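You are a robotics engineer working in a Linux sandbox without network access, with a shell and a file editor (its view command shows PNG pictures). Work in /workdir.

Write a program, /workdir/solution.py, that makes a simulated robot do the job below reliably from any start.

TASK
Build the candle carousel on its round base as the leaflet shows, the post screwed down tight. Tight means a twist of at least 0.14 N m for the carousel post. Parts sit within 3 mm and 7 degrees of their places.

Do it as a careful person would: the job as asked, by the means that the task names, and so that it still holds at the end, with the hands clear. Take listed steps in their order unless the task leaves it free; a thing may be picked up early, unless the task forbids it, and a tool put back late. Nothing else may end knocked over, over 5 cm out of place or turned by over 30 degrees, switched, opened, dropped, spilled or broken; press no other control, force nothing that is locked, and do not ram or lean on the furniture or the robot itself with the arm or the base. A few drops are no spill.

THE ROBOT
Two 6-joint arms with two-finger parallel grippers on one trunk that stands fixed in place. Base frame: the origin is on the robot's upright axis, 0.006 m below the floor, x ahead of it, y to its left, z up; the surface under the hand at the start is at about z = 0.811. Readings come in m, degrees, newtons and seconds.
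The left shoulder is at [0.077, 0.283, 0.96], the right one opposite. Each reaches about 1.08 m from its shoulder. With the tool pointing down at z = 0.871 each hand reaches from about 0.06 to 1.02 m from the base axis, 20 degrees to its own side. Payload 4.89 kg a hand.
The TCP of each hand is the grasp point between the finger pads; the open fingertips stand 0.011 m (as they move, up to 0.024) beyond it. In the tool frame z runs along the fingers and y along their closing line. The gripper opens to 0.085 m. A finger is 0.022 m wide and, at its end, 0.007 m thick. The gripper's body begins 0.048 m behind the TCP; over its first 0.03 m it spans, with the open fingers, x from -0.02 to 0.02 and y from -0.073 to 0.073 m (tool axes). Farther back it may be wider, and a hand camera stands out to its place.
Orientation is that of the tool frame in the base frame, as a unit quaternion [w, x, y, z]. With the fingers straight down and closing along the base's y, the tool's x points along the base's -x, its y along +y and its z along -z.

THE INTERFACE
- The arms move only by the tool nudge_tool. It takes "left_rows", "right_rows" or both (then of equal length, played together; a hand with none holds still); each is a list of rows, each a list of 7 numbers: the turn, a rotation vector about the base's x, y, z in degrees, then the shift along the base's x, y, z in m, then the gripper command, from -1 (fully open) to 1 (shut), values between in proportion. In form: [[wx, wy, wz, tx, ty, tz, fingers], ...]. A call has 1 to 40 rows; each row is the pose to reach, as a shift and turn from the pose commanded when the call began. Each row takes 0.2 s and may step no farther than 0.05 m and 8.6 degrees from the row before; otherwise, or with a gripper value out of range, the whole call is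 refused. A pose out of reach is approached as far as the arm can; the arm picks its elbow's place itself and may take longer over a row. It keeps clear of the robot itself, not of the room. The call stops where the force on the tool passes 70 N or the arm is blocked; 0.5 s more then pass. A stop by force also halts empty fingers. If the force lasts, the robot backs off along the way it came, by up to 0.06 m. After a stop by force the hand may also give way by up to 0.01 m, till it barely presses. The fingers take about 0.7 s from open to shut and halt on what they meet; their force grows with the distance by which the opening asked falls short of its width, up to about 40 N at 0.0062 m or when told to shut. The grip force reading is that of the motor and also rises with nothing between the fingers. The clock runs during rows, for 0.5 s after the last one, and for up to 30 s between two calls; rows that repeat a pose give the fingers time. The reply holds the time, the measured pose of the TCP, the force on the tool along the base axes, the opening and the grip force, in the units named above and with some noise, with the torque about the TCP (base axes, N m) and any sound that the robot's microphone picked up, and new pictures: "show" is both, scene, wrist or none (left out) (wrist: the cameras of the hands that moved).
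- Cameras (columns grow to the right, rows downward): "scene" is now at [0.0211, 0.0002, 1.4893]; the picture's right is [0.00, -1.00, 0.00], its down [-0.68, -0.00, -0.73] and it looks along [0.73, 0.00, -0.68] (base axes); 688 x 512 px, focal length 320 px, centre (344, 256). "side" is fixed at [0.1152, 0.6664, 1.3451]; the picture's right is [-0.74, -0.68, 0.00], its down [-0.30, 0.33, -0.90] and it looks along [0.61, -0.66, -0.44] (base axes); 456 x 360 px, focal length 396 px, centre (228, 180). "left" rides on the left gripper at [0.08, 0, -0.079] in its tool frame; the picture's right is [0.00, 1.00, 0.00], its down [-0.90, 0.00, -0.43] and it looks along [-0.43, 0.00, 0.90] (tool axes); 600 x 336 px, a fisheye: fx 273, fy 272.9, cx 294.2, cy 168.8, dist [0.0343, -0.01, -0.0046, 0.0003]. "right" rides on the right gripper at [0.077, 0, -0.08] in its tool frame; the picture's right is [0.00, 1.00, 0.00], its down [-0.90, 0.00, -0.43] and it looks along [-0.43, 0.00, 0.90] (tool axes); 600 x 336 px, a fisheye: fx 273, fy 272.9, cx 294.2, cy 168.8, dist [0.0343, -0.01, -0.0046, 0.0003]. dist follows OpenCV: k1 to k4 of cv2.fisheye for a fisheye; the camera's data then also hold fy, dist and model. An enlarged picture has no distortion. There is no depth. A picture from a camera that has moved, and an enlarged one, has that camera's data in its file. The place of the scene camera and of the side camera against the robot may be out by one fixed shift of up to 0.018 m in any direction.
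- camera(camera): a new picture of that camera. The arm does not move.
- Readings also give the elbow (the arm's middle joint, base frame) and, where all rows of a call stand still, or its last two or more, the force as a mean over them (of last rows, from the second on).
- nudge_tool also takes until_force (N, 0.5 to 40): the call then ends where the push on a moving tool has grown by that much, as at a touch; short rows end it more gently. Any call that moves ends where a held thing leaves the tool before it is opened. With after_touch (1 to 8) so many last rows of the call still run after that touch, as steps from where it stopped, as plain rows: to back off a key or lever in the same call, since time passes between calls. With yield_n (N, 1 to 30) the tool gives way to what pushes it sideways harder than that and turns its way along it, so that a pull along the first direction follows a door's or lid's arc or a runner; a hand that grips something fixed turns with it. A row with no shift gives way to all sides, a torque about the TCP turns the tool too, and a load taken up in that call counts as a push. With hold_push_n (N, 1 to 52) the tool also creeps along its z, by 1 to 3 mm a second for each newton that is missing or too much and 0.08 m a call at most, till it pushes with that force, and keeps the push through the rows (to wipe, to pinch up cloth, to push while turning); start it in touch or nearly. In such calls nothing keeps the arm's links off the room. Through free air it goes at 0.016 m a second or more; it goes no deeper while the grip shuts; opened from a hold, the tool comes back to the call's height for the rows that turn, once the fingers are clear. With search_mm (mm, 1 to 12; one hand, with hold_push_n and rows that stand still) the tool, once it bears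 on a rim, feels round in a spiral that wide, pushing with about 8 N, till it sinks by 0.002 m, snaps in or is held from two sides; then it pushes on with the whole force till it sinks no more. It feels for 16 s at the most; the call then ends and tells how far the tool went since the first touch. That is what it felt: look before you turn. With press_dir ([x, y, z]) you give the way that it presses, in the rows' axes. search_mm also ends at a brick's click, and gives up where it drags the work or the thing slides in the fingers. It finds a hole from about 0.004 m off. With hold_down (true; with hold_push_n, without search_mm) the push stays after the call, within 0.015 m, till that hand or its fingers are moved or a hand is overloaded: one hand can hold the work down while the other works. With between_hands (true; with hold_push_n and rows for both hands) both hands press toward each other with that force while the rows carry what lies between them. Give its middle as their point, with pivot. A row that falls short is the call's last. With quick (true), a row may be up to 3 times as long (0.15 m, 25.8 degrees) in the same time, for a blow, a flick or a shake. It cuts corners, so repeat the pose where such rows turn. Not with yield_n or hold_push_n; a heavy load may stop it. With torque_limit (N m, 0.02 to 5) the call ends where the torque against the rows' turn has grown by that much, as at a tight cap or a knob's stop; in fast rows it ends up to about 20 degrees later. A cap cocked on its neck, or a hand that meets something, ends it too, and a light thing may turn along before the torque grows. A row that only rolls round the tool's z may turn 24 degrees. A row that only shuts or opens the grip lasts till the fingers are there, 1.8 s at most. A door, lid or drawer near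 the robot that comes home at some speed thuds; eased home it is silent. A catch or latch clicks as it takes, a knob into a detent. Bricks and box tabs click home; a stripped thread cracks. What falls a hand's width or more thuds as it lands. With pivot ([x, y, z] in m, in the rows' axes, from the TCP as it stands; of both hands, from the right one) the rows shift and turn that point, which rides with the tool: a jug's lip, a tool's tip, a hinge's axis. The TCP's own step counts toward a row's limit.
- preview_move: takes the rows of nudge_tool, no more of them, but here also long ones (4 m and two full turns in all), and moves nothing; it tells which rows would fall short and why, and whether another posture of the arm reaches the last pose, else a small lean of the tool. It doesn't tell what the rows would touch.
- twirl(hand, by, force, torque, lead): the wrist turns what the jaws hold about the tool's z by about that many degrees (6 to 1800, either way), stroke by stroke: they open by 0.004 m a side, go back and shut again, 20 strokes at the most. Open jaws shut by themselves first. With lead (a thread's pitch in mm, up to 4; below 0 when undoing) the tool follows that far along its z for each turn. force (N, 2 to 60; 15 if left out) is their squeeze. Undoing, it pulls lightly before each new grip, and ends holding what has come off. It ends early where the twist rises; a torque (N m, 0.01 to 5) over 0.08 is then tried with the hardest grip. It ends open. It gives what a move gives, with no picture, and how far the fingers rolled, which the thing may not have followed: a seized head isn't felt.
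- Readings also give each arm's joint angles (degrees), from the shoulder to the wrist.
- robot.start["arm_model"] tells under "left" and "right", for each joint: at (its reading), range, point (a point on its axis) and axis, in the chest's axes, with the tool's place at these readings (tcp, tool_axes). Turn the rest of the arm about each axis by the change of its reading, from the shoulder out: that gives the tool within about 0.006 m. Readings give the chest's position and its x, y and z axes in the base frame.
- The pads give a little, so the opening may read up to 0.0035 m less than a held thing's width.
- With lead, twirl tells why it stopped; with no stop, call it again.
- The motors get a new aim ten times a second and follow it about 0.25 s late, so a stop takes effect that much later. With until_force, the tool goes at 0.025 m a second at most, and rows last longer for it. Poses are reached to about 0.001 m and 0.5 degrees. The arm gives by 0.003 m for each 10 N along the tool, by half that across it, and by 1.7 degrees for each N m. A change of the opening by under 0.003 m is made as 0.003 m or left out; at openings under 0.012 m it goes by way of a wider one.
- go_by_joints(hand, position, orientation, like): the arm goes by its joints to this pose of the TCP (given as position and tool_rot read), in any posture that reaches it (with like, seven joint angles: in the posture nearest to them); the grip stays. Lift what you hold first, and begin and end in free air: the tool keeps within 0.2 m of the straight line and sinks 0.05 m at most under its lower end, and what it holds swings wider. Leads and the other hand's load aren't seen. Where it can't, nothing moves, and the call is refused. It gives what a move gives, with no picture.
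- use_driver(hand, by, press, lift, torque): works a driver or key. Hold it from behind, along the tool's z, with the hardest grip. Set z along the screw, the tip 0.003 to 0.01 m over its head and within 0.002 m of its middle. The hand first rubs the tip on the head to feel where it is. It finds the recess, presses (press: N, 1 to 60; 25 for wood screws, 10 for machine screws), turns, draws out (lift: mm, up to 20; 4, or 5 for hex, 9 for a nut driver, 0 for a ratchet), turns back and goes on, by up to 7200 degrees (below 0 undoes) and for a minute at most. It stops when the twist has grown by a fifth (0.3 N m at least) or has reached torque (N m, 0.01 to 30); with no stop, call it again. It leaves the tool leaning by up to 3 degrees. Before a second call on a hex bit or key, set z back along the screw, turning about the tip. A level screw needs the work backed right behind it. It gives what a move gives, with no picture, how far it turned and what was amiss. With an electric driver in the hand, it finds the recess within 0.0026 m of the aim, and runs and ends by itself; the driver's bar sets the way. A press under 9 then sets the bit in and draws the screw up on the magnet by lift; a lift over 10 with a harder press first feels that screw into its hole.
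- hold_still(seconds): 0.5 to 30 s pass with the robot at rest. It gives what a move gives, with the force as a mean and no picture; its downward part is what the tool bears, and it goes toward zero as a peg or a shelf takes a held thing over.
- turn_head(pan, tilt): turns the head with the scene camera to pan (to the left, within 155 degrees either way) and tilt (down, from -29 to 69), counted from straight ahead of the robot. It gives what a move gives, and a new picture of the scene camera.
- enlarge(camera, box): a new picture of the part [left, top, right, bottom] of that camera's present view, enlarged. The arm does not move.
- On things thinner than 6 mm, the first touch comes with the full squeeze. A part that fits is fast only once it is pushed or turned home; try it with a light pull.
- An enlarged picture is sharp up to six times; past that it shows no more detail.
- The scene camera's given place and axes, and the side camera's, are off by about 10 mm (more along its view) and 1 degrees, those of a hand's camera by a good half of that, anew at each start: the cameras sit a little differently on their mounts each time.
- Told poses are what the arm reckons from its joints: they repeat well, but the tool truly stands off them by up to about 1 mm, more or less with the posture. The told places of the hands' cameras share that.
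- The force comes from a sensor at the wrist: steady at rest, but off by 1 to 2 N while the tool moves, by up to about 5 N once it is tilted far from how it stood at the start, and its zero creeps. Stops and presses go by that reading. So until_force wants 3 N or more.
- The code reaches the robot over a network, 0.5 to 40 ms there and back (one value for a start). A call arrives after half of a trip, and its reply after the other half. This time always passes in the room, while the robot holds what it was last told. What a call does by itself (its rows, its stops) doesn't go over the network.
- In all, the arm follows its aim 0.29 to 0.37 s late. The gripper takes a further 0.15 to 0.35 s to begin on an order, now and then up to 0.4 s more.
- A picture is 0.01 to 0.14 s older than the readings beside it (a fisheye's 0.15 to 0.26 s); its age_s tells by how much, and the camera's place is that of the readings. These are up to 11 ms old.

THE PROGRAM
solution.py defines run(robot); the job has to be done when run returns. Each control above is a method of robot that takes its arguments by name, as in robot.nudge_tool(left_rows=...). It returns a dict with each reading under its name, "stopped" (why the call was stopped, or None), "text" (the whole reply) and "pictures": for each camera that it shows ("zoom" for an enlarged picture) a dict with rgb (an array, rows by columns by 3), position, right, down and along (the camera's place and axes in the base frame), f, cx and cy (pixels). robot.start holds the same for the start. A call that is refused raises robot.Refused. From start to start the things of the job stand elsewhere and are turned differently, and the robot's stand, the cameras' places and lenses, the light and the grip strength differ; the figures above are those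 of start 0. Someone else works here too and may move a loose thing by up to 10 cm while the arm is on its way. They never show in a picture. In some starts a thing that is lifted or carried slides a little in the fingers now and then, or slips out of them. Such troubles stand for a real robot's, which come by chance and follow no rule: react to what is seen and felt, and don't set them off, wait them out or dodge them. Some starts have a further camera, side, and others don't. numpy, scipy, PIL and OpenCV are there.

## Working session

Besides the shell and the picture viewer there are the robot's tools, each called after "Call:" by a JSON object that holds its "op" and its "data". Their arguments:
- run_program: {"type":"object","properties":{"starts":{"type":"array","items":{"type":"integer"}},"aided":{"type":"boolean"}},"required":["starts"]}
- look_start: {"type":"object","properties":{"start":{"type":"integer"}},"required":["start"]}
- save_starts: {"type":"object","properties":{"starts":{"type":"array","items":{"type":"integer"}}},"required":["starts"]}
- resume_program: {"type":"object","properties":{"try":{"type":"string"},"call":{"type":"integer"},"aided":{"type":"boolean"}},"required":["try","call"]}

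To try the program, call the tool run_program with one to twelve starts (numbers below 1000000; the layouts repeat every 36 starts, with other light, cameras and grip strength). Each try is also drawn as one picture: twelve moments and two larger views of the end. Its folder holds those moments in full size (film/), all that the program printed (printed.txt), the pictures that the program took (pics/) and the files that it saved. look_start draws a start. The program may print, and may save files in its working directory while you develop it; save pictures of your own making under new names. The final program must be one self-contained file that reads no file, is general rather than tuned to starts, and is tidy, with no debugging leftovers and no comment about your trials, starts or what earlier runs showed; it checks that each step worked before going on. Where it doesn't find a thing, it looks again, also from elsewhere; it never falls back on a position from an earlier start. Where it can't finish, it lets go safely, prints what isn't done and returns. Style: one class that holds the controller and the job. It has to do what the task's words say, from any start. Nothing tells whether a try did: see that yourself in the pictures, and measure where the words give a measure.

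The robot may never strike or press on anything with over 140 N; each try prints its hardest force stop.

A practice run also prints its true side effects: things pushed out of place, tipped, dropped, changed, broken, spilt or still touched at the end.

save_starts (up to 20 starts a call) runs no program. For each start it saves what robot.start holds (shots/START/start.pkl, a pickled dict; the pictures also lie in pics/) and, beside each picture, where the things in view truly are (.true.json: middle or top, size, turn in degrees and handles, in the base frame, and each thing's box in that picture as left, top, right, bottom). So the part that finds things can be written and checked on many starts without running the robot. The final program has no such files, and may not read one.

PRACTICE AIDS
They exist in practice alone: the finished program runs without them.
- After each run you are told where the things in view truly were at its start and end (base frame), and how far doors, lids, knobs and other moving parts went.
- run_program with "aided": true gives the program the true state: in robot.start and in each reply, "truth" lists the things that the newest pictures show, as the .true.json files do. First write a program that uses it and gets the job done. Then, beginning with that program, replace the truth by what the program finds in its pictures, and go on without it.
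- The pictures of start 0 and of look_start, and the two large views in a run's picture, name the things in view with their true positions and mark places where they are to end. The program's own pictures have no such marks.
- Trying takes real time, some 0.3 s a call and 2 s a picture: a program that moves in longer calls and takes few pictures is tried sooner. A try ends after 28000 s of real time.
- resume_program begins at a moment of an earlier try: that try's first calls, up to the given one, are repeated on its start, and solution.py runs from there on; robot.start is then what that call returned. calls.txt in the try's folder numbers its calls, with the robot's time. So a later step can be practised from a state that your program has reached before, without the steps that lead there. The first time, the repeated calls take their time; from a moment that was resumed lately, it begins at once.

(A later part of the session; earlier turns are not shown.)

```bash
cd /workdir && ls && cat mk.sh && wc -l src/*.py dev/hooks.py && cat src/a_geom.py
```

```text
dev
mk.sh
pics
runs
shots
solution.py
src
start0
#!/bin/bash
# mk.sh final | mk.sh MAXT [snapshot] [extra file]
cd /workdir
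if [ "$1" = final ]; then cat src/a_geom.py src/b_vision.py src/c_job.py > solution.py
else cat src/a_geom.py src/b_vision.py src/c_job.py dev/hooks.py $3 > solution.py; echo "MAXT = ${1:-0}" >> solution.py
[ -n "$2" ] && echo "RESUME = '/workdir/runs/$2'" >> solution.py; fi
python -c "import solution" && rm -rf __pycache__
  416 src/a_geom.py
  229 src/b_vision.py
  697 src/c_job.py
  123 dev/hooks.py
 1465 total
"""Builds the candle carousel in the leaflet's order: post, platform, trees, sleeve, candles, fan wheel.

Things are found and measured by fitting their outlines to enlarged pictures; the cameras are first calibrated
on the carousel's base. Grips and paths are chosen against a model of the arms and of all that was seen. Each part
is lined up over its place by eye, lowered by touch, and looked at again once the hand has left it.

Poses are 4 x 4 matrices in the base frame. Lengths are in metres, except in the shape tables (millimetres).
"""
import functools
import itertools

import cv2
import numpy as np
from scipy.optimize import least_squares
from scipy.spatial.transform import Rotation

MM = 0.001
DEG = np.pi / 180
UP = np.array([0.0, 0.0, 1.0])
HANDS = ('left', 'right')
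OTHER = {'left': 'right', 'right': 'left'}
SIDE = {'left': 1, 'right': -1}
FULL_OPENING = 0.085


class Record:
    """Named values."""

    def __init__(self, **values):
        vars(self).update(values)


# ---------------------------------------------------------------------------------------------------- geometry

def length(vector):
    return float(np.linalg.norm(vector))


def unit(vectors):
    return vectors / (np.linalg.norm(vectors, axis=-1, keepdims=True) + 1e-12)


def wrap(angle, period=2 * np.pi):
    return (angle + period / 2) % period - period / 2


def bearing(vector):
    return np.arctan2(vector[1], vector[0])


def heading(angle):
    return np.array([np.cos(angle), np.sin(angle), 0.0])


def angle_between(a, b):
    return float(np.arccos(np.clip(a @ b, -1, 1)))


def frame(position=(0, 0, 0), turn=(0, 0, 0)):
    pose = np.eye(4)
    pose[:3, :3] = cv2.Rodrigues(np.array(turn, float))[0]
    pose[:3, 3] = position
    return pose


def frame_of_axes(position, axes):
    return frame(position, Rotation.from_matrix(np.transpose(axes)).as_rotvec())


def turn_of(pose):
    return Rotation.from_matrix(pose[:3, :3]).as_rotvec()


def inverse(pose):
    return np.linalg.inv(pose)


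def apply(pose, points):
    return np.asarray(points) @ pose[:3, :3].T + pose[:3, 3]


def spin(angle):
    return frame(turn=angle * UP)


def rise(height):
    return frame(height * UP)


def swing(source, target):
    """The shortest turn from one direction to another, as a rotation vector."""
    return unit(np.cross(source, target)) * angle_between(source, target)


def tool_frame(azimuth, lean):
    """A tool pointing down with its camera toward the azimuth, and its back leaning that way by the angle."""
    return spin(azimuth) @ frame(turn=(0, lean, 0)) @ frame(turn=(np.pi, 0, 0))


def steps(reach, step):
    count = int(round(reach / step))
    return np.arange(-count, count + 1) * step


def lattice(*axes):
    return np.stack(np.meshgrid(*axes, indexing='ij'), -1).reshape(-1, len(axes))


def spread(span, spacing, least=1):
    """Fractions that mark the middles of equal pieces of the span."""
    count = max(least, int(round(span / spacing)))
    return (np.arange(count) + 0.5) / count


# ------------------------------------------------------------------------------------------------------ shapes

def circle(radius, z, count, phase=0.0):
    return np.array([radius * heading(phase + 2 * np.pi * k / count) + z * UP for k in range(count)])


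def turned(profile, rims=(), at=(0, 0)):
    """A solid of revolution: its (radius, height) profile from the bottom up, and the circles that show on it."""
    return Record(profile=profile, rims=rims, at=np.array([at[0], at[1], 0.0]))


def make_shape(solids=(), boxes=(), lines=(), plates=(), paint=None, symmetry=0, grain=7, envelope=()):
    """Tables for drawing and for clearance. Boxes are (low, high) corners, plates are flat polygons 2 mm thick,
    paint gives points that show each colour, and envelope is solids that only stand in for the plates' bulk."""
    cones, flanks, edges, skin = [], [], [], []
    for index, solid in enumerate([*solids, *envelope]):
        for (r0, z0), (r1, z1) in itertools.pairwise(solid.profile):
            slant = np.hypot(r1 - r0, z1 - z0)
            for t in np.linspace(0, 1, 2 + int(slant / grain)):
                radius = r0 + t * (r1 - r0)
                skin.extend(solid.at + circle(radius, z0 + t * (z1 - z0), 4 + int(5 * radius / grain)))
            if z1 > z0:
                slope = (r1 - r0) / (z1 - z0)
                cones.append([*solid.at[:2], r0, z0, z1, slope / MM])
                if index < len(solids):
                    flanks.extend([*solid.at[:2], r0 + t * (r1 - r0), z0 + t * (z1 - z0), slope / MM]
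                                  for t in spread(slant, 1.5 if slant < 50 else 2.5))
        for radius, z in solid.rims:
            for point in circle(radius, z, int(2 * np.pi * radius / (1.5 if radius < 30 else 3.5))):
                edges.append([solid.at + point, unit(np.cross(UP, point)), np.zeros(3)])
    for low, high in np.array(boxes, float):
        points = lattice(*(np.linspace(a, b, 2 + int((b - a) / grain)) for a, b in zip(low, high)))
        skin.extend(points[((points == low) | (points == high)).any(1)])
    strokes = [(a, b, np.zeros(3)) for a, b in np.array(lines, float)]
    for plate in plates:
        face = unit(np.cross(plate[1] - plate[0], plate[2] - plate[1]))
        strokes.extend((a, b, face) for a, b in itertools.pairwise(plate))
    for a, b, face in strokes:
        edges.extend([a + t * (b - a), unit(b - a), face] for t in spread(length(b - a), grain / 2))
    skin = np.array(skin) * MM
    return Record(cones=np.reshape(cones, (-1, 6)) * MM, own_cones=len(cones) - len(envelope),
                  flanks=np.reshape(flanks, (-1, 5)) * MM, edges=np.reshape(edges, (-1, 3, 3)) * MM,
                  boxes=np.reshape(boxes, (-1, 2, 3)) * MM, skin=skin, low=skin.min(0), high=skin.max(0),
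                  middle=(skin.min(0) + skin.max(0)) / 2 * (UP if solids else 1), symmetry=symmetry,
                  paint={colour: np.array(points, float) * MM for colour, points in (paint or {}).items()})


def on_axis(*heights):
    return [(0, 0, z) for z in heights]


def fan_blade(angle):
    across = np.cos(27.8 * DEG) * heading(angle + np.pi / 2) + np.sin(27.8 * DEG) * UP
    corners = [(18, -3.3), (70, -16), (75, -8), (75, 8), (70, 16), (18, 3.3)]
    return np.array([radius * heading(angle) + width * across + 10 * UP for radius, width in corners])


CUPS = circle(67, 24, 4, np.pi / 4)
PEGS = circle(31, 6, 3)
RACKED, RACK_FLOOR = ('candle', 'sleeve'), 6 * MM
LEAFLET_FACE = [(0, -210, 2), (0, 210, 2), (150, 210, 265), (150, -210, 265), (0, -210, 2)]

SHAPES = {
    'base': make_shape(
        [turned([(82, 0), (84.8, 3.8), (84.8, 16), (80.8, 24), (0, 24)], [(84.8, 3.8), (84.8, 16), (80.8, 24)]),
         turned([(2.8, 24), (2.8, 33)]),
         *(turned([(11.65, 24), (11.65, 40.5)], [(11.65, 24), (11.65, 40.5), (8.35, 40.5)], at) for at in CUPS)],
        paint={'pine': [*circle(30, 24, 4), *circle(68, 24, 4)]}, symmetry=4),
    'post': make_shape(
        [turned([(13.9, 0), (13.9, 26), (10, 30), (2.97, 30), (2.97, 183.8), (1.8, 185)],
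                [(13.9, 0), (13.9, 26), (10, 30), (2.97, 183.8), (1.8, 185)])],
        paint={'walnut': on_axis(3, 8, 13), 'brass': on_axis(70, 100, 130, 160)}),
    'platform': make_shape(
        [turned([(45.9, 0), (45.9, 6), (9, 6), (9, 22)], [(45.9, 0), (45.9, 6), (9, 6), (9, 22), (3.35, 21.5)]),
         *(turned([(2.9, 6), (2.9, 15), (1.9, 16)], [(2.9, 6), (2.9, 15)], at) for at in PEGS)],
        paint={'white': [*circle(36, 6, 3, np.pi / 3), *circle(22, 6, 3, np.pi / 3), (0, 0, 8)]}, symmetry=3),
    'tree': make_shape(
        [turned([(10.85, 0), (10.85, 13.2), (13.4, 13.2), (13.4, 21.2), (8.5, 31.1), (11.45, 31.1), (5.5, 44.1),
                 (8, 44.1), (1.2, 60)], [(10.85, 0), (13.4, 13.2), (11.45, 31.1), (8, 44.1), (1.2, 60)])],
        paint={'green': on_axis(20, 26, 33, 40, 47)}),
    'sleeve': make_shape(
        [turned([(8.45, 0), (8.45, 98)], [(8.45, 0), (8.45, 98), (3.45, 97.5)])],
        paint={'beech': on_axis(32, 45, 58, 71, 84)}),
    'candle': make_shape(
        [turned([(7.9, 0), (7.9, 70), (2.6, 76.3)], [(7.9, 0.5), (7.9, 70), (2.6, 76.3)])],
        paint={'red': on_axis(30, 40, 50, 60, 68)}),
    'fan wheel': make_shape(
        [turned([(13.85, 16), (13.85, 19.2), (8.9, 22), (8.9, 35.3), (3.8, 40)], [(13.85, 19.2), (8.9, 35.3)])],
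        plates=[fan_blade(k * np.pi / 4) for k in range(8)],
        envelope=[turned([(0, 0), (76, 0), (76, 18), (14, 18)])],
        paint={'pine': circle(58, 11, 8), 'walnut': on_axis(20, 26, 32)}, symmetry=8),
    'holder': make_shape(envelope=[turned([(25, 0), (25, 24), (12, 24)])]),
    'leaflet': make_shape(
        boxes=[((x, -210, 1.77 * x), (193, 210, 1.77 * (x + 10))) for x in range(0, 150, 10)],
        lines=list(itertools.pairwise(LEAFLET_FACE)), grain=20,
        paint={'white': [(x, y, 1.77 * x) for x in (15, 60, 100) for y in (-190, -55, 55, 190)]}),
    'record player': make_shape(
        boxes=[((-25, -5, 0), (330, 200, 90)), ((20, 25, 90), (330, 200, 135))], grain=20,
        lines=[((10, 0, 4), (300, 0, 4)), ((15, 12, 80), (300, 12, 80)), ((10, 15, 80), (10, 120, 80))],
        paint={'cream': [(x, 0, 45) for x in (30, 110, 190, 270)], 'slate': [(40, 26, 80), (130, 26, 80)]}),
    'phone': make_shape(
        boxes=[((-105, -100, 0), (105, 100, 75)), ((-35, -100, 75), (105, 100, 115))], grain=20,
        lines=[((-100, -85, 0), (-100, 85, 0)), ((-90, 95, 0), (90, 95, 0))],
        paint={'slate': [(-85, -70, 20), (-85, 0, 20), (-85, 70, 20), (0, 92, 20), (80, 92, 30), (70, 40, 70)]}),
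}

# Each colour's middle and width in log(red / green), log(blue / green) and log(brightness).
COLOURS = {
    'pine': ((0.18, -0.36, 5.25), (0.09, 0.17, 0.45)),
    'beech': ((0.24, -0.52, 5.0), (0.11, 0.25, 0.5)),
    'brass': ((0.38, -1.1, 4.7), (0.25, 0.75, 0.7)),
    'walnut': ((0.5, -0.5, 4.15), (0.25, 0.5, 0.45)),
    'green': ((-0.9, -0.38, 4.6), (0.45, 0.25, 0.8)),
    'red': ((1.6, -0.2, 5.0), (0.5, 0.5, 0.6)),
    'white': ((-0.03, 0.0, 5.3), (0.1, 0.13, 0.45)),
    'cream': ((0.02, -0.22, 5.1), (0.1, 0.16, 0.5)),
    'slate': ((-0.12, 0.1, 3.7), (0.3, 0.3, 0.8)),
}


def body(kind, pose):
    return Record(kind=kind, shape=SHAPES[kind], pose=pose)


def moved(thing, pose):
    return Record(**{**vars(thing), 'pose': pose})


def middle_of(thing):
    return apply(thing.pose, thing.shape.middle)


def tilt_of(thing):
    return angle_between(thing.pose[:3, 2], UP)


def displaced(thing, shift, turn):
    """The thing's pose after a shift in the room's axes and a turn about its middle in its own axes."""
    middle = frame(thing.shape.middle)
    return frame(shift) @ thing.pose @ middle @ frame(turn=turn) @ inverse(middle)


def holder_of(thing):
    """The piece of the candle block round a standing candle or sleeve, as a list."""
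    racked = thing.kind in RACKED and tilt_of(thing) < 20 * DEG
    return [body('holder', frame(thing.pose[:3, 3] - RACK_FLOOR * UP))] if racked else []


def skin_of(things):
    return np.vstack([np.zeros((0, 3)), *(apply(thing.pose, thing.shape.skin) for thing in things)])


def gap_to(thing, points, limit):
    """The distance from the thing to the nearest of the points, up to the limit; negative inside it."""
    shape = thing.shape
    local = (points - thing.pose[:3, 3]) @ thing.pose[:3, :3]
    for axis in range(3):
        local = local[(local[:, axis] > shape.low[axis] - limit) & (local[:, axis] < shape.high[axis] + limit)]
    if not len(local):
        return limit
    x, y, r0, z0, z1, slope = shape.cones.T[:, :, None]
    radius = r0 + slope * (np.clip(local[:, 2], z0, z1) - z0)
    past_cones = np.stack([np.hypot(local[:, 0] - x, local[:, 1] - y) - radius,
                           np.maximum(z0 - local[:, 2], local[:, 2] - z1)], -1)
    past_boxes = np.maximum(shape.boxes[:, :1] - local, local - shape.boxes[:, 1:])
    return min((np.linalg.norm(np.maximum(past, 0), axis=-1) + np.minimum(past.max(-1), 0)).min(initial=limit)
               for past in (past_cones, past_boxes))


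def screened(shape, points, eye, margin):
    """Which points the shape, grown by the margin, hides from the eye. A margin below zero is for its own points."""
    ray = 0.8 * (eye - points) + 1e-12  # ends short of the camera's own housing
    x, y, r0, z0, z1, slope = (shape.cones if margin > 0 else shape.cones[:shape.own_cones]).T[:, :, None]
    bottom, top = (z0 - margin / 3 - points[:, 2]) / ray[:, 2], (z1 + margin / 3 - points[:, 2]) / ray[:, 2]
    first, last = np.maximum(np.minimum(bottom, top), 0), np.minimum(np.maximum(bottom, top), 1)
    dx, dy = points[:, 0] - x, points[:, 1] - y
    radius, growth = r0 + margin + slope * (points[:, 2] - z0), slope * ray[:, 2]
    a = ray[:, 0] ** 2 + ray[:, 1] ** 2 - growth ** 2
    b = dx * ray[:, 0] + dy * ray[:, 1] - radius * growth
    t = np.stack([first, last, np.clip(-b / a, first, last)])
    in_cone = (last > first) & (a * t * t + 2 * b * t + dx * dx + dy * dy < radius ** 2).any(0)
    near, far = (shape.boxes[:, :1] - margin - points) / ray, (shape.boxes[:, 1:] + margin - points) / ray
    in_box = np.minimum(near, far).max(-1, initial=0) < np.maximum(near, far).min(-1, initial=1)
    return in_cone.any(0) | in_box.any(0)


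def in_sight(points, eye, screens):
    seen = np.ones(len(points), bool)
    rays = unit(points - eye)
    for screen in screens:
        offset, size = middle_of(screen) - eye, length(screen.shape.high - screen.shape.middle) + 12 * MM
        if (rays @ offset).max(initial=0) ** 2 < offset @ offset - size ** 2:
            continue
        local = inverse(screen.pose)
        margin = {'link': 12 * MM, 'gripper': 3 * MM, 'fingers': 1.5 * MM}.get(screen.kind, 0.5 * MM)
        seen &= ~screened(screen.shape, apply(local, points), apply(local, eye), margin)
    return seen


def outline(thing, eye, screens=()):
    """Points and tangents, in the thing's own frame, of the edges that the eye sees of it."""
    shape, local_eye = thing.shape, apply(inverse(thing.pose), eye)
    middle, along, face = shape.edges.transpose(1, 0, 2)
    ray = local_eye - middle
    facing = np.sign((face * ray).sum(1) * (np.cross(along, face) * ray).sum(1))
    points, tangents = [middle - facing[:, None] * face], [along]
    x, y, radius, z, slope = shape.flanks.T
    cosine = (radius + slope * (local_eye[2] - z)) / np.hypot(local_eye[0] - x, local_eye[1] - y)
    shows = np.abs(cosine) < 1
    for side in (-1, 1):
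        angle = np.arctan2(local_eye[1] - y, local_eye[0] - x) + side * np.arccos(np.clip(cosine, -1, 1))
        points.append(np.c_[x + radius * np.cos(angle), y + radius * np.sin(angle), z][shows])
        tangents.append(np.c_[slope * np.cos(angle), slope * np.sin(angle), np.ones_like(z)][shows])
    points, tangents = np.vstack(points), unit(np.vstack(tangents))
    seen = ~screened(shape, points, local_eye, -0.15 * MM) if len(shape.cones) else np.ones(len(points), bool)
    seen[seen] = in_sight(apply(thing.pose, points[seen]), eye, screens)
    return points[seen], tangents[seen]


# ---------------------------------------------------------------------------------------------------- the arms

UPPER_ARM, FOREARM, WRIST_OFFSET, WRIST_LINK, TOOL_LENGTH = 0.425, 0.392, 0.134, 0.1, 0.2422


def shoulder_of(hand):
    return np.array([0.06, 0.42 * SIDE[hand], 0.96])


def fingertip(opening):
    """How far the fingertips stand beyond the TCP at this opening."""
    return np.sqrt(0.057 ** 2 - (opening / 2 - 0.0054) ** 2) - 0.0326


@functools.cache
def gripper_shapes(opening_mm):
    """The fingers, and the rest of the gripper with its camera, in the tool frame."""
    pad, tip = opening_mm / 2, fingertip(opening_mm * MM) / MM

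    def pair(half_width, inner, outer, back, front):
        return [((-half_width, inner, back), (half_width, outer, front)),
                ((-half_width, -outer, back), (half_width, -inner, front))]

    fingers = pair(11, pad, pad + 7.5, tip - 38, tip) + pair(7.5, pad, pad + 13.5, tip - 40, tip - 6)
    links = (pair(13.5, pad, pad + 33, tip - 58, tip - 38) + pair(18, pad / 2 + 2, pad / 2 + 54, -50, tip - 56)
             + pair(20, 0, 42, -100, -48) + pair(14, 42, 64 + pad / 5, -96, -48))
    fittings = [((-55, -22, -122), (-28, 22, -83)), ((62, -15, -118), (101, 15, -79)), ((35, -7, -129), (75, 7, -101))]
    return (make_shape(boxes=fingers, grain=12),
            make_shape([turned([(39, -200), (39, -97)])], boxes=links + fittings, grain=20))


@functools.cache
def link_shape(span_mm, radius_mm):
    return make_shape([turned([(0, -55), (radius_mm, -55), (radius_mm, span_mm + 55), (0, span_mm + 55)])], grain=25)


def posture(hand, tool):
    """The arm's joints for a tool pose, elbow up and well within their ranges, or None."""
    shoulder, along = shoulder_of(hand), tool[:3, 2]
    wrist = tool[:3, 3] - TOOL_LENGTH * along
    radius = length((wrist - shoulder)[:2])
    if radius < 0.25:
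        return None
    yaw = bearing(wrist - shoulder) + SIDE[hand] * np.arcsin(WRIST_OFFSET / radius)
    ahead, across = heading(yaw), heading(yaw + np.pi / 2)
    roll = np.arctan2(-tool[:3, 0] @ across, tool[:3, 1] @ across)
    knuckle = wrist - WRIST_LINK * unit((along @ ahead) * UP - along[2] * ahead)
    out, height = (knuckle - shoulder) @ ahead, knuckle[2] - shoulder[2]
    span = np.hypot(out, height)
    if abs(along @ across) > 0.92 or abs(roll) > 168 * DEG or out < 0.12 or not 0.22 < span < 0.808:
        return None
    pitch = np.arctan2(height, out) + np.arccos((span ** 2 + UPPER_ARM ** 2 - FOREARM ** 2) / (2 * span * UPPER_ARM))
    elbow = shoulder + UPPER_ARM * (np.cos(pitch) * ahead + np.sin(pitch) * UP)
    inward = -SIDE[hand] * WRIST_OFFSET * across
    links = [(shoulder + inward, elbow + inward, 60), (elbow, knuckle - inward, 48),
             (knuckle - inward, knuckle, 43), (knuckle, wrist, 43), (wrist, wrist + 0.01 * along, 43)]
    return Record(yaw=yaw, roll=roll, span=span, links=links)


def arm_bodies(joints, tool, opening):
    fingers, gripper = gripper_shapes(round(opening / MM))
    things = [Record(kind='fingers', shape=fingers, pose=tool), Record(kind='gripper', shape=gripper, pose=tool)]
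    for a, b, radius in joints.links if joints else ():
        things.append(Record(kind='link', shape=link_shape(round(length(b - a) / MM), radius),
                             pose=frame(a, swing(UP, unit(b - a)))))
    return things


def between(hand, start, goal, step, turn_step):
    """Tool poses along the straight line to the goal, turning the way round that the last joint allows."""
    def coordinates(tool):
        tilt = swing(UP, -tool[:3, 2])
        azimuth = bearing(frame(turn=-tilt)[:3, :3] @ tool[:3, 0])
        joints = posture(hand, tool)
        near = np.pi + (joints.yaw + joints.roll if joints else bearing(tool[:3, 3] - shoulder_of(hand)))
        return np.r_[tool[:3, 3], tilt, near + wrap(azimuth - near)]

    first, change = coordinates(start), coordinates(goal) - coordinates(start)
    count = int(np.ceil(max(length(change[:3]) / step, length(change[3:]) / turn_step, 1e-3)))
    path = first + np.linspace(0, 1, count + 1)[1:, None] * change
    return [frame(point[:3], point[3:6]) @ tool_frame(point[6], 0) for point in path]
```

```bash
cd /workdir && cat src/b_vision.py
```

```text
# ------------------------------------------------------------------------------------------------------ vision

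def told_pose(picture):
    return frame_of_axes(picture['position'], [picture['right'], picture['down'], picture['along']])


def make_view(picture, correction):
    """An undistorted picture with the corrected pose of its camera."""
    rgb = np.asarray(picture['rgb'], np.float32)
    return Record(rgb=rgb, tone=cv2.GaussianBlur(16 * np.sqrt(rgb + 8), (0, 0), 0.9), fields={},
                  pose=told_pose(picture) @ correction, focal=picture['f'], size=np.array(rgb.shape[1::-1]),
                  centre=np.array([picture['cx'], picture['cy']]) - 0.5)


def project(view, points):
    """The points' pixels, and how many pixels a metre makes at each of them."""
    local = (points - view.pose[:3, 3]) @ view.pose[:3, :3]
    scale = view.focal / np.maximum(local[..., 2], 0.01)
    return local[..., :2] * scale[..., None] + view.centre, scale


def in_picture(view, pixels):
    return ((pixels > 2) & (pixels < view.size - 3)).all(-1)


def sample(image, pixels):
    """The image at the pixels; zero outside it."""
    flat = pixels.reshape(-1, 2).astype(np.float32)
    sheet = np.pad(flat, ((0, 1000 - len(flat) % 1000), (0, 0))).reshape(-1, 1000, 2)
    values = cv2.remap(image, sheet, None, cv2.INTER_LINEAR).reshape(-1, image.shape[2])
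    return values[:len(flat)].reshape(*pixels.shape[:-1], image.shape[2])


def drawn(view, pose, points, tangents):
    """An outline in the picture: its points in the room, their pixels, normals and scales."""
    places = apply(pose, points)
    pixels, scale = project(view, places)
    along = unit(project(view, apply(pose, points + 1e-5 * tangents))[0] - pixels)
    return places, pixels, along[:, ::-1] * (1, -1), scale


def edge_field(view, blur):
    """The picture's edges as doubled-angle vectors, whose length hardly depends on contrast."""
    blur = max(0.7, round(2 * blur) / 2)
    if blur not in view.fields:
        gx, gy = (cv2.Sobel(view.tone, -1, *order) / 4 for order in ((1, 0), (0, 1)))
        tensor = np.dstack([(gx * gx - gy * gy).sum(2), 2 * (gx * gy).sum(2), (gx * gx + gy * gy).sum(2)])
        tensor = cv2.GaussianBlur(tensor / (tensor[..., 2:] + 25 ** 2), (0, 0), blur) * np.hypot(1, blur / 1.5)
        view.fields[blur] = (1.3 * tensor[..., :2] / (tensor[..., 2:] + 0.3)).astype(np.float32)
    return view.fields[blur]


def edge_match(view, thing, shifts, step, edges):
    """For each shift of the thing, the summed agreement of its outline with the picture; and the points' number."""
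    places, _, normals, scale = drawn(view, thing.pose, *edges)
    if not len(places):
        return np.zeros(len(shifts)), 0
    few = slice(None, None, 1 + len(places) // 160)
    x, y = normals[few].T
    found = sample(edge_field(view, 0.5 * step * scale.mean()), project(view, places[few] + shifts[:, None])[0])
    return (found[..., 0] * (x * x - y * y) + found[..., 1] * 2 * x * y).mean(1) * len(places), len(places)


def colour_match(view, thing, shifts, screens=()):
    """For each shift of the thing, how well each of its painted points in sight shows its colour (0 to 1)."""
    matches = []
    for colour, points in thing.shape.paint.items():
        points = apply(thing.pose, points)
        points = points[in_sight(points, view.pose[:3, 3], screens)]
        pixels = project(view, points + shifts[:, None])[0]
        red, green, blue = np.moveaxis(np.log(sample(view.rgb, pixels) + 10), -1, 0)
        middle, width = COLOURS[colour]
        off = (np.stack([red - green, blue - green, np.maximum(np.maximum(red, green), blue)], -1) - middle) / width
        matches.append(in_picture(view, pixels) / (1 + ((off ** 2).sum(-1) / 2) ** 2))
    return np.hstack(matches)


def detect(views, kind, attitudes, spots, step):
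    """Likely poses of a thing, best first. Each attitude is tried with the thing's middle over each spot."""
    found = []
    for view in views:
        visible = spots[in_picture(view, project(view, spots)[0])]
        middle = Record(shape=Record(paint={c: np.zeros((1, 3)) for c in SHAPES[kind].paint}), pose=None)
        hopeful = {}
        for attitude in attitudes:
            thing = body(kind, attitude)
            thing.pose = frame(-middle_of(thing) * (1, 1, 0)) @ attitude
            level = round(middle_of(thing)[2], 3)
            if level not in hopeful:
                shows = colour_match(view, moved(middle, rise(level)), visible).max(1)
                hopeful[level] = visible[shows > 0.15] if len(thing.shape.cones) else visible
            colour = colour_match(view, thing, hopeful[level]).mean(1)
            shifts, colour = hopeful[level][colour > 0.45], colour[colour > 0.45]
            tiles = np.floor(shifts[:, 0] / 0.12) * 100 + np.floor(shifts[:, 1] / 0.12)
            for tile in np.unique(tiles):
                here, tint = shifts[tiles == tile], colour[tiles == tile]
                guess = moved(thing, frame(here.mean(0)) @ thing.pose)
                edges = outline(guess, view.pose[:3, 3], holder_of(guess))
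                match, count = edge_match(view, guess, here - here.mean(0), step, edges)
                score = match / max(count, 1) * tint
                while score.max() > 0.15:
                    best = here[score.argmax()]
                    found.append(Record(**vars(body(kind, frame(best) @ thing.pose)), score=score.max()))
                    score[np.linalg.norm(here - best, axis=1) < 0.02] = 0
    return sorted(found, key=lambda thing: -thing.score)


def scan(views, things, poses, shifts, step, screens):
    """Moves things that are joined together to where they match best: the first takes one of the poses, shifted."""
    def moved_along(pose):
        return [moved(thing, pose @ inverse(things[0].pose) @ thing.pose) for thing in things]

    best, best_pose = -np.inf, None
    for pose in poses:
        group, total, count, tints = moved_along(pose), np.zeros(len(shifts)), 30, [np.ones((len(shifts), 1))]
        for view, thing in itertools.product(views, group):
            others = [*screens, *(other for other in group if other is not thing)]
            points, tangents = outline(thing, view.pose[:3, 3], others)
            shown = in_picture(view, project(view, apply(thing.pose, points))[0])
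            match, number = edge_match(view, thing, shifts, step, (points[shown], tangents[shown]))
            total, count = total + match, count + number
            tints.append(colour_match(view, thing, shifts, others))
        score = total / count * (0.4 + np.hstack(tints).mean(1))
        if score.max() > best:
            best, best_pose = score.max(), frame(shifts[score.argmax()]) @ pose
    for thing, result in zip(things, moved_along(best_pose)):
        thing.pose = result.pose


def search(views, things, free, screens):
    """Scans the whole freedom of joined things, from coarse to fine."""
    lever = 0.8 * (things[0].shape.high - things[0].shape.middle).max()
    step = min(max(free[:3].max(), lever * free[3]) / 3.5, 5 * MM)
    while step > 0.6 * MM:
        spacing = np.repeat([step, step / lever], 3)
        axes = [steps(*pair) for pair in zip(free, spacing)]
        poses = [displaced(things[0], (0, 0, 0), turn) for turn in lattice(*axes[3:])]
        scan(views, things, poses, lattice(*axes[:3]), step, screens)
        free, step = np.minimum(free, spacing * np.repeat([1.3, 1.0], 3)), step / 2.2


def nearest_edges(view, pixels, normals, reach):
    """How far along each normal the likeliest edge lies, in pixels, and whether there is one."""
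    offsets = np.arange(-int(reach) - 3, int(reach) + 4)
    line = pixels[:, None] + normals[:, None] * offsets[:, None]
    aside = normals[:, None, ::-1] * (1.5, -1.5)
    left, middle, right = (sample(view.tone, np.clip(line + k * aside, 0, view.size - 1)) for k in (-1, 0, 1))
    tone = (left + middle + right) / 3
    slope = np.linalg.norm(tone[:, 2:] - tone[:, :-2], axis=2)
    before, here, after = slope[:, :-2], slope[:, 1:-1], slope[:, 2:]
    peaks = (here >= before) & (here > after) & (here > 6) & (np.linalg.norm(right - left, axis=2)[:, 2:-2] < here)
    merit = peaks * here / (here + 25) * np.exp(-0.5 * (offsets[2:-2] / reach) ** 2)
    pick = np.arange(len(pixels)), merit.argmax(1)
    vertex = 0.5 * (before - after)[pick] / np.minimum((before - 2 * here + after)[pick], -1e-6)
    return offsets[2:-2][pick[1]] + np.clip(vertex, -1, 1), peaks.any(1)


def freedom(sideways, upward, tilt, turn=0.0):
    """How far a thing may be from its guessed pose, in millimetres and degrees."""
    return np.array([sideways * MM, sideways * MM, upward * MM, tilt * DEG, tilt * DEG, turn * DEG]) + 1e-6


def fit(views, groups, screens, reach=1.5 * MM, slack=2 * MM):
    """Refines poses on the edges in all views at once. A group is (things that move as one, their freedom); all
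    cameras but the first may be off by the slack. Gives for each group the share of its outline that is met."""
    things = [thing for members, _ in groups for thing in members]
    sigma = np.concatenate([free for _, free in groups] + [np.full(3, 1e-6), np.full(3 * len(views) - 3, slack)])
    total = np.zeros(len(sigma))
    for stage, window in enumerate(np.r_[np.geomspace(reach, 0.5 * MM, 6), 0.4 * MM]):
        if stage % 3 == 0:
            traces = [(v, g, thing, outline(thing, view.pose[:3, 3], [*screens, *(t for t in things if t is not thing)]))
                      for v, view in enumerate(views) for g, (members, _) in enumerate(groups) for thing in members]
        rows, misses, noises = [np.zeros((0, len(sigma)))], [[]], [[]]
        hits, counts = np.zeros(len(groups)), np.zeros(len(groups))
        for v, g, thing, edges in traces:
            view, camera = views[v], slice(6 * len(groups) + 3 * v, 6 * len(groups) + 3 * v + 3)
            trace = drawn(view, frame(total[camera]) @ thing.pose, *edges)
            places, pixels, normals, scale = (values[in_picture(view, trace[1])] for values in trace)
            if not len(places):
                continue
            pixel_reach = max(window * scale.mean(), 1.5)
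            offsets, found = nearest_edges(view, pixels, normals, pixel_reach)
            pull = np.c_[normals, -(normals * (pixels - view.centre)).sum(1) / view.focal] @ view.pose[:3, :3].T
            lead = groups[g][0][0]
            row = np.zeros((len(places), len(sigma)))
            row[:, 6 * g:6 * g + 3] = pull
            row[:, 6 * g + 3:6 * g + 6] = np.cross(places - middle_of(lead), pull) @ lead.pose[:3, :3]
            row[:, camera] = pull
            rows.append(row[found])
            misses.append((offsets / scale)[found])
            noises.append((pixel_reach / scale)[found] / 3)
            hits[g] += (found & (np.abs(offsets) < max(0.3 * MM * scale.mean(), 1.0))).sum()
            counts[g] += len(places)
        rows, misses, noises = np.vstack(rows), np.concatenate(misses), np.concatenate(noises)
        change = np.zeros(len(sigma))
        for _ in range(4):
            weight = 0.3 / (noises ** 2 + (misses - rows @ change) ** 2)
            change = np.linalg.solve(rows.T @ (rows * weight[:, None]) + np.diag(sigma ** -2),
                                     rows.T @ (weight * misses) - total / sigma ** 2)
        total += change
        for (members, _), step in zip(groups, change[:6 * len(groups)].reshape(-1, 6)):
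            motion = displaced(members[0], step[:3], step[3:]) @ inverse(members[0].pose)
            for thing in members:
                thing.pose = motion @ thing.pose
    return hits / (counts + 10)


def shows_colour(views, thing, screens=()):
    """How well the thing's colours show where it is thought to be; 0.5 if that is out of sight."""
    matches = np.hstack([colour_match(view, thing, np.zeros((1, 3)), screens)[0] for view in views])
    return (matches.sum() + 0.25) / (np.count_nonzero(matches) + 0.5)


def hand_eye(cameras, sightings):
    """The correction of a hand camera under which its sightings of one fixed thing agree.
    Gives the correction, the thing's pose and the largest disagreement that is left."""
    def unpack(x):
        return frame(x[:3], x[3:6]), sightings[0] @ frame(x[6:9], x[9:])

    def errors(x):
        correction, pose = unpack(x)
        offsets = [inverse(pose) @ camera @ correction @ inverse(camera) @ seen
                   for camera, seen in zip(cameras, sightings)]
        return np.concatenate([np.r_[offset[:3, 3], 0.12 * turn_of(offset)] for offset in offsets] + [0.01 * x[:6]])

    result = least_squares(errors, np.zeros(12), x_scale=MM, gtol=1e-14)
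    return *unpack(result.x), np.abs(result.fun).max()
```

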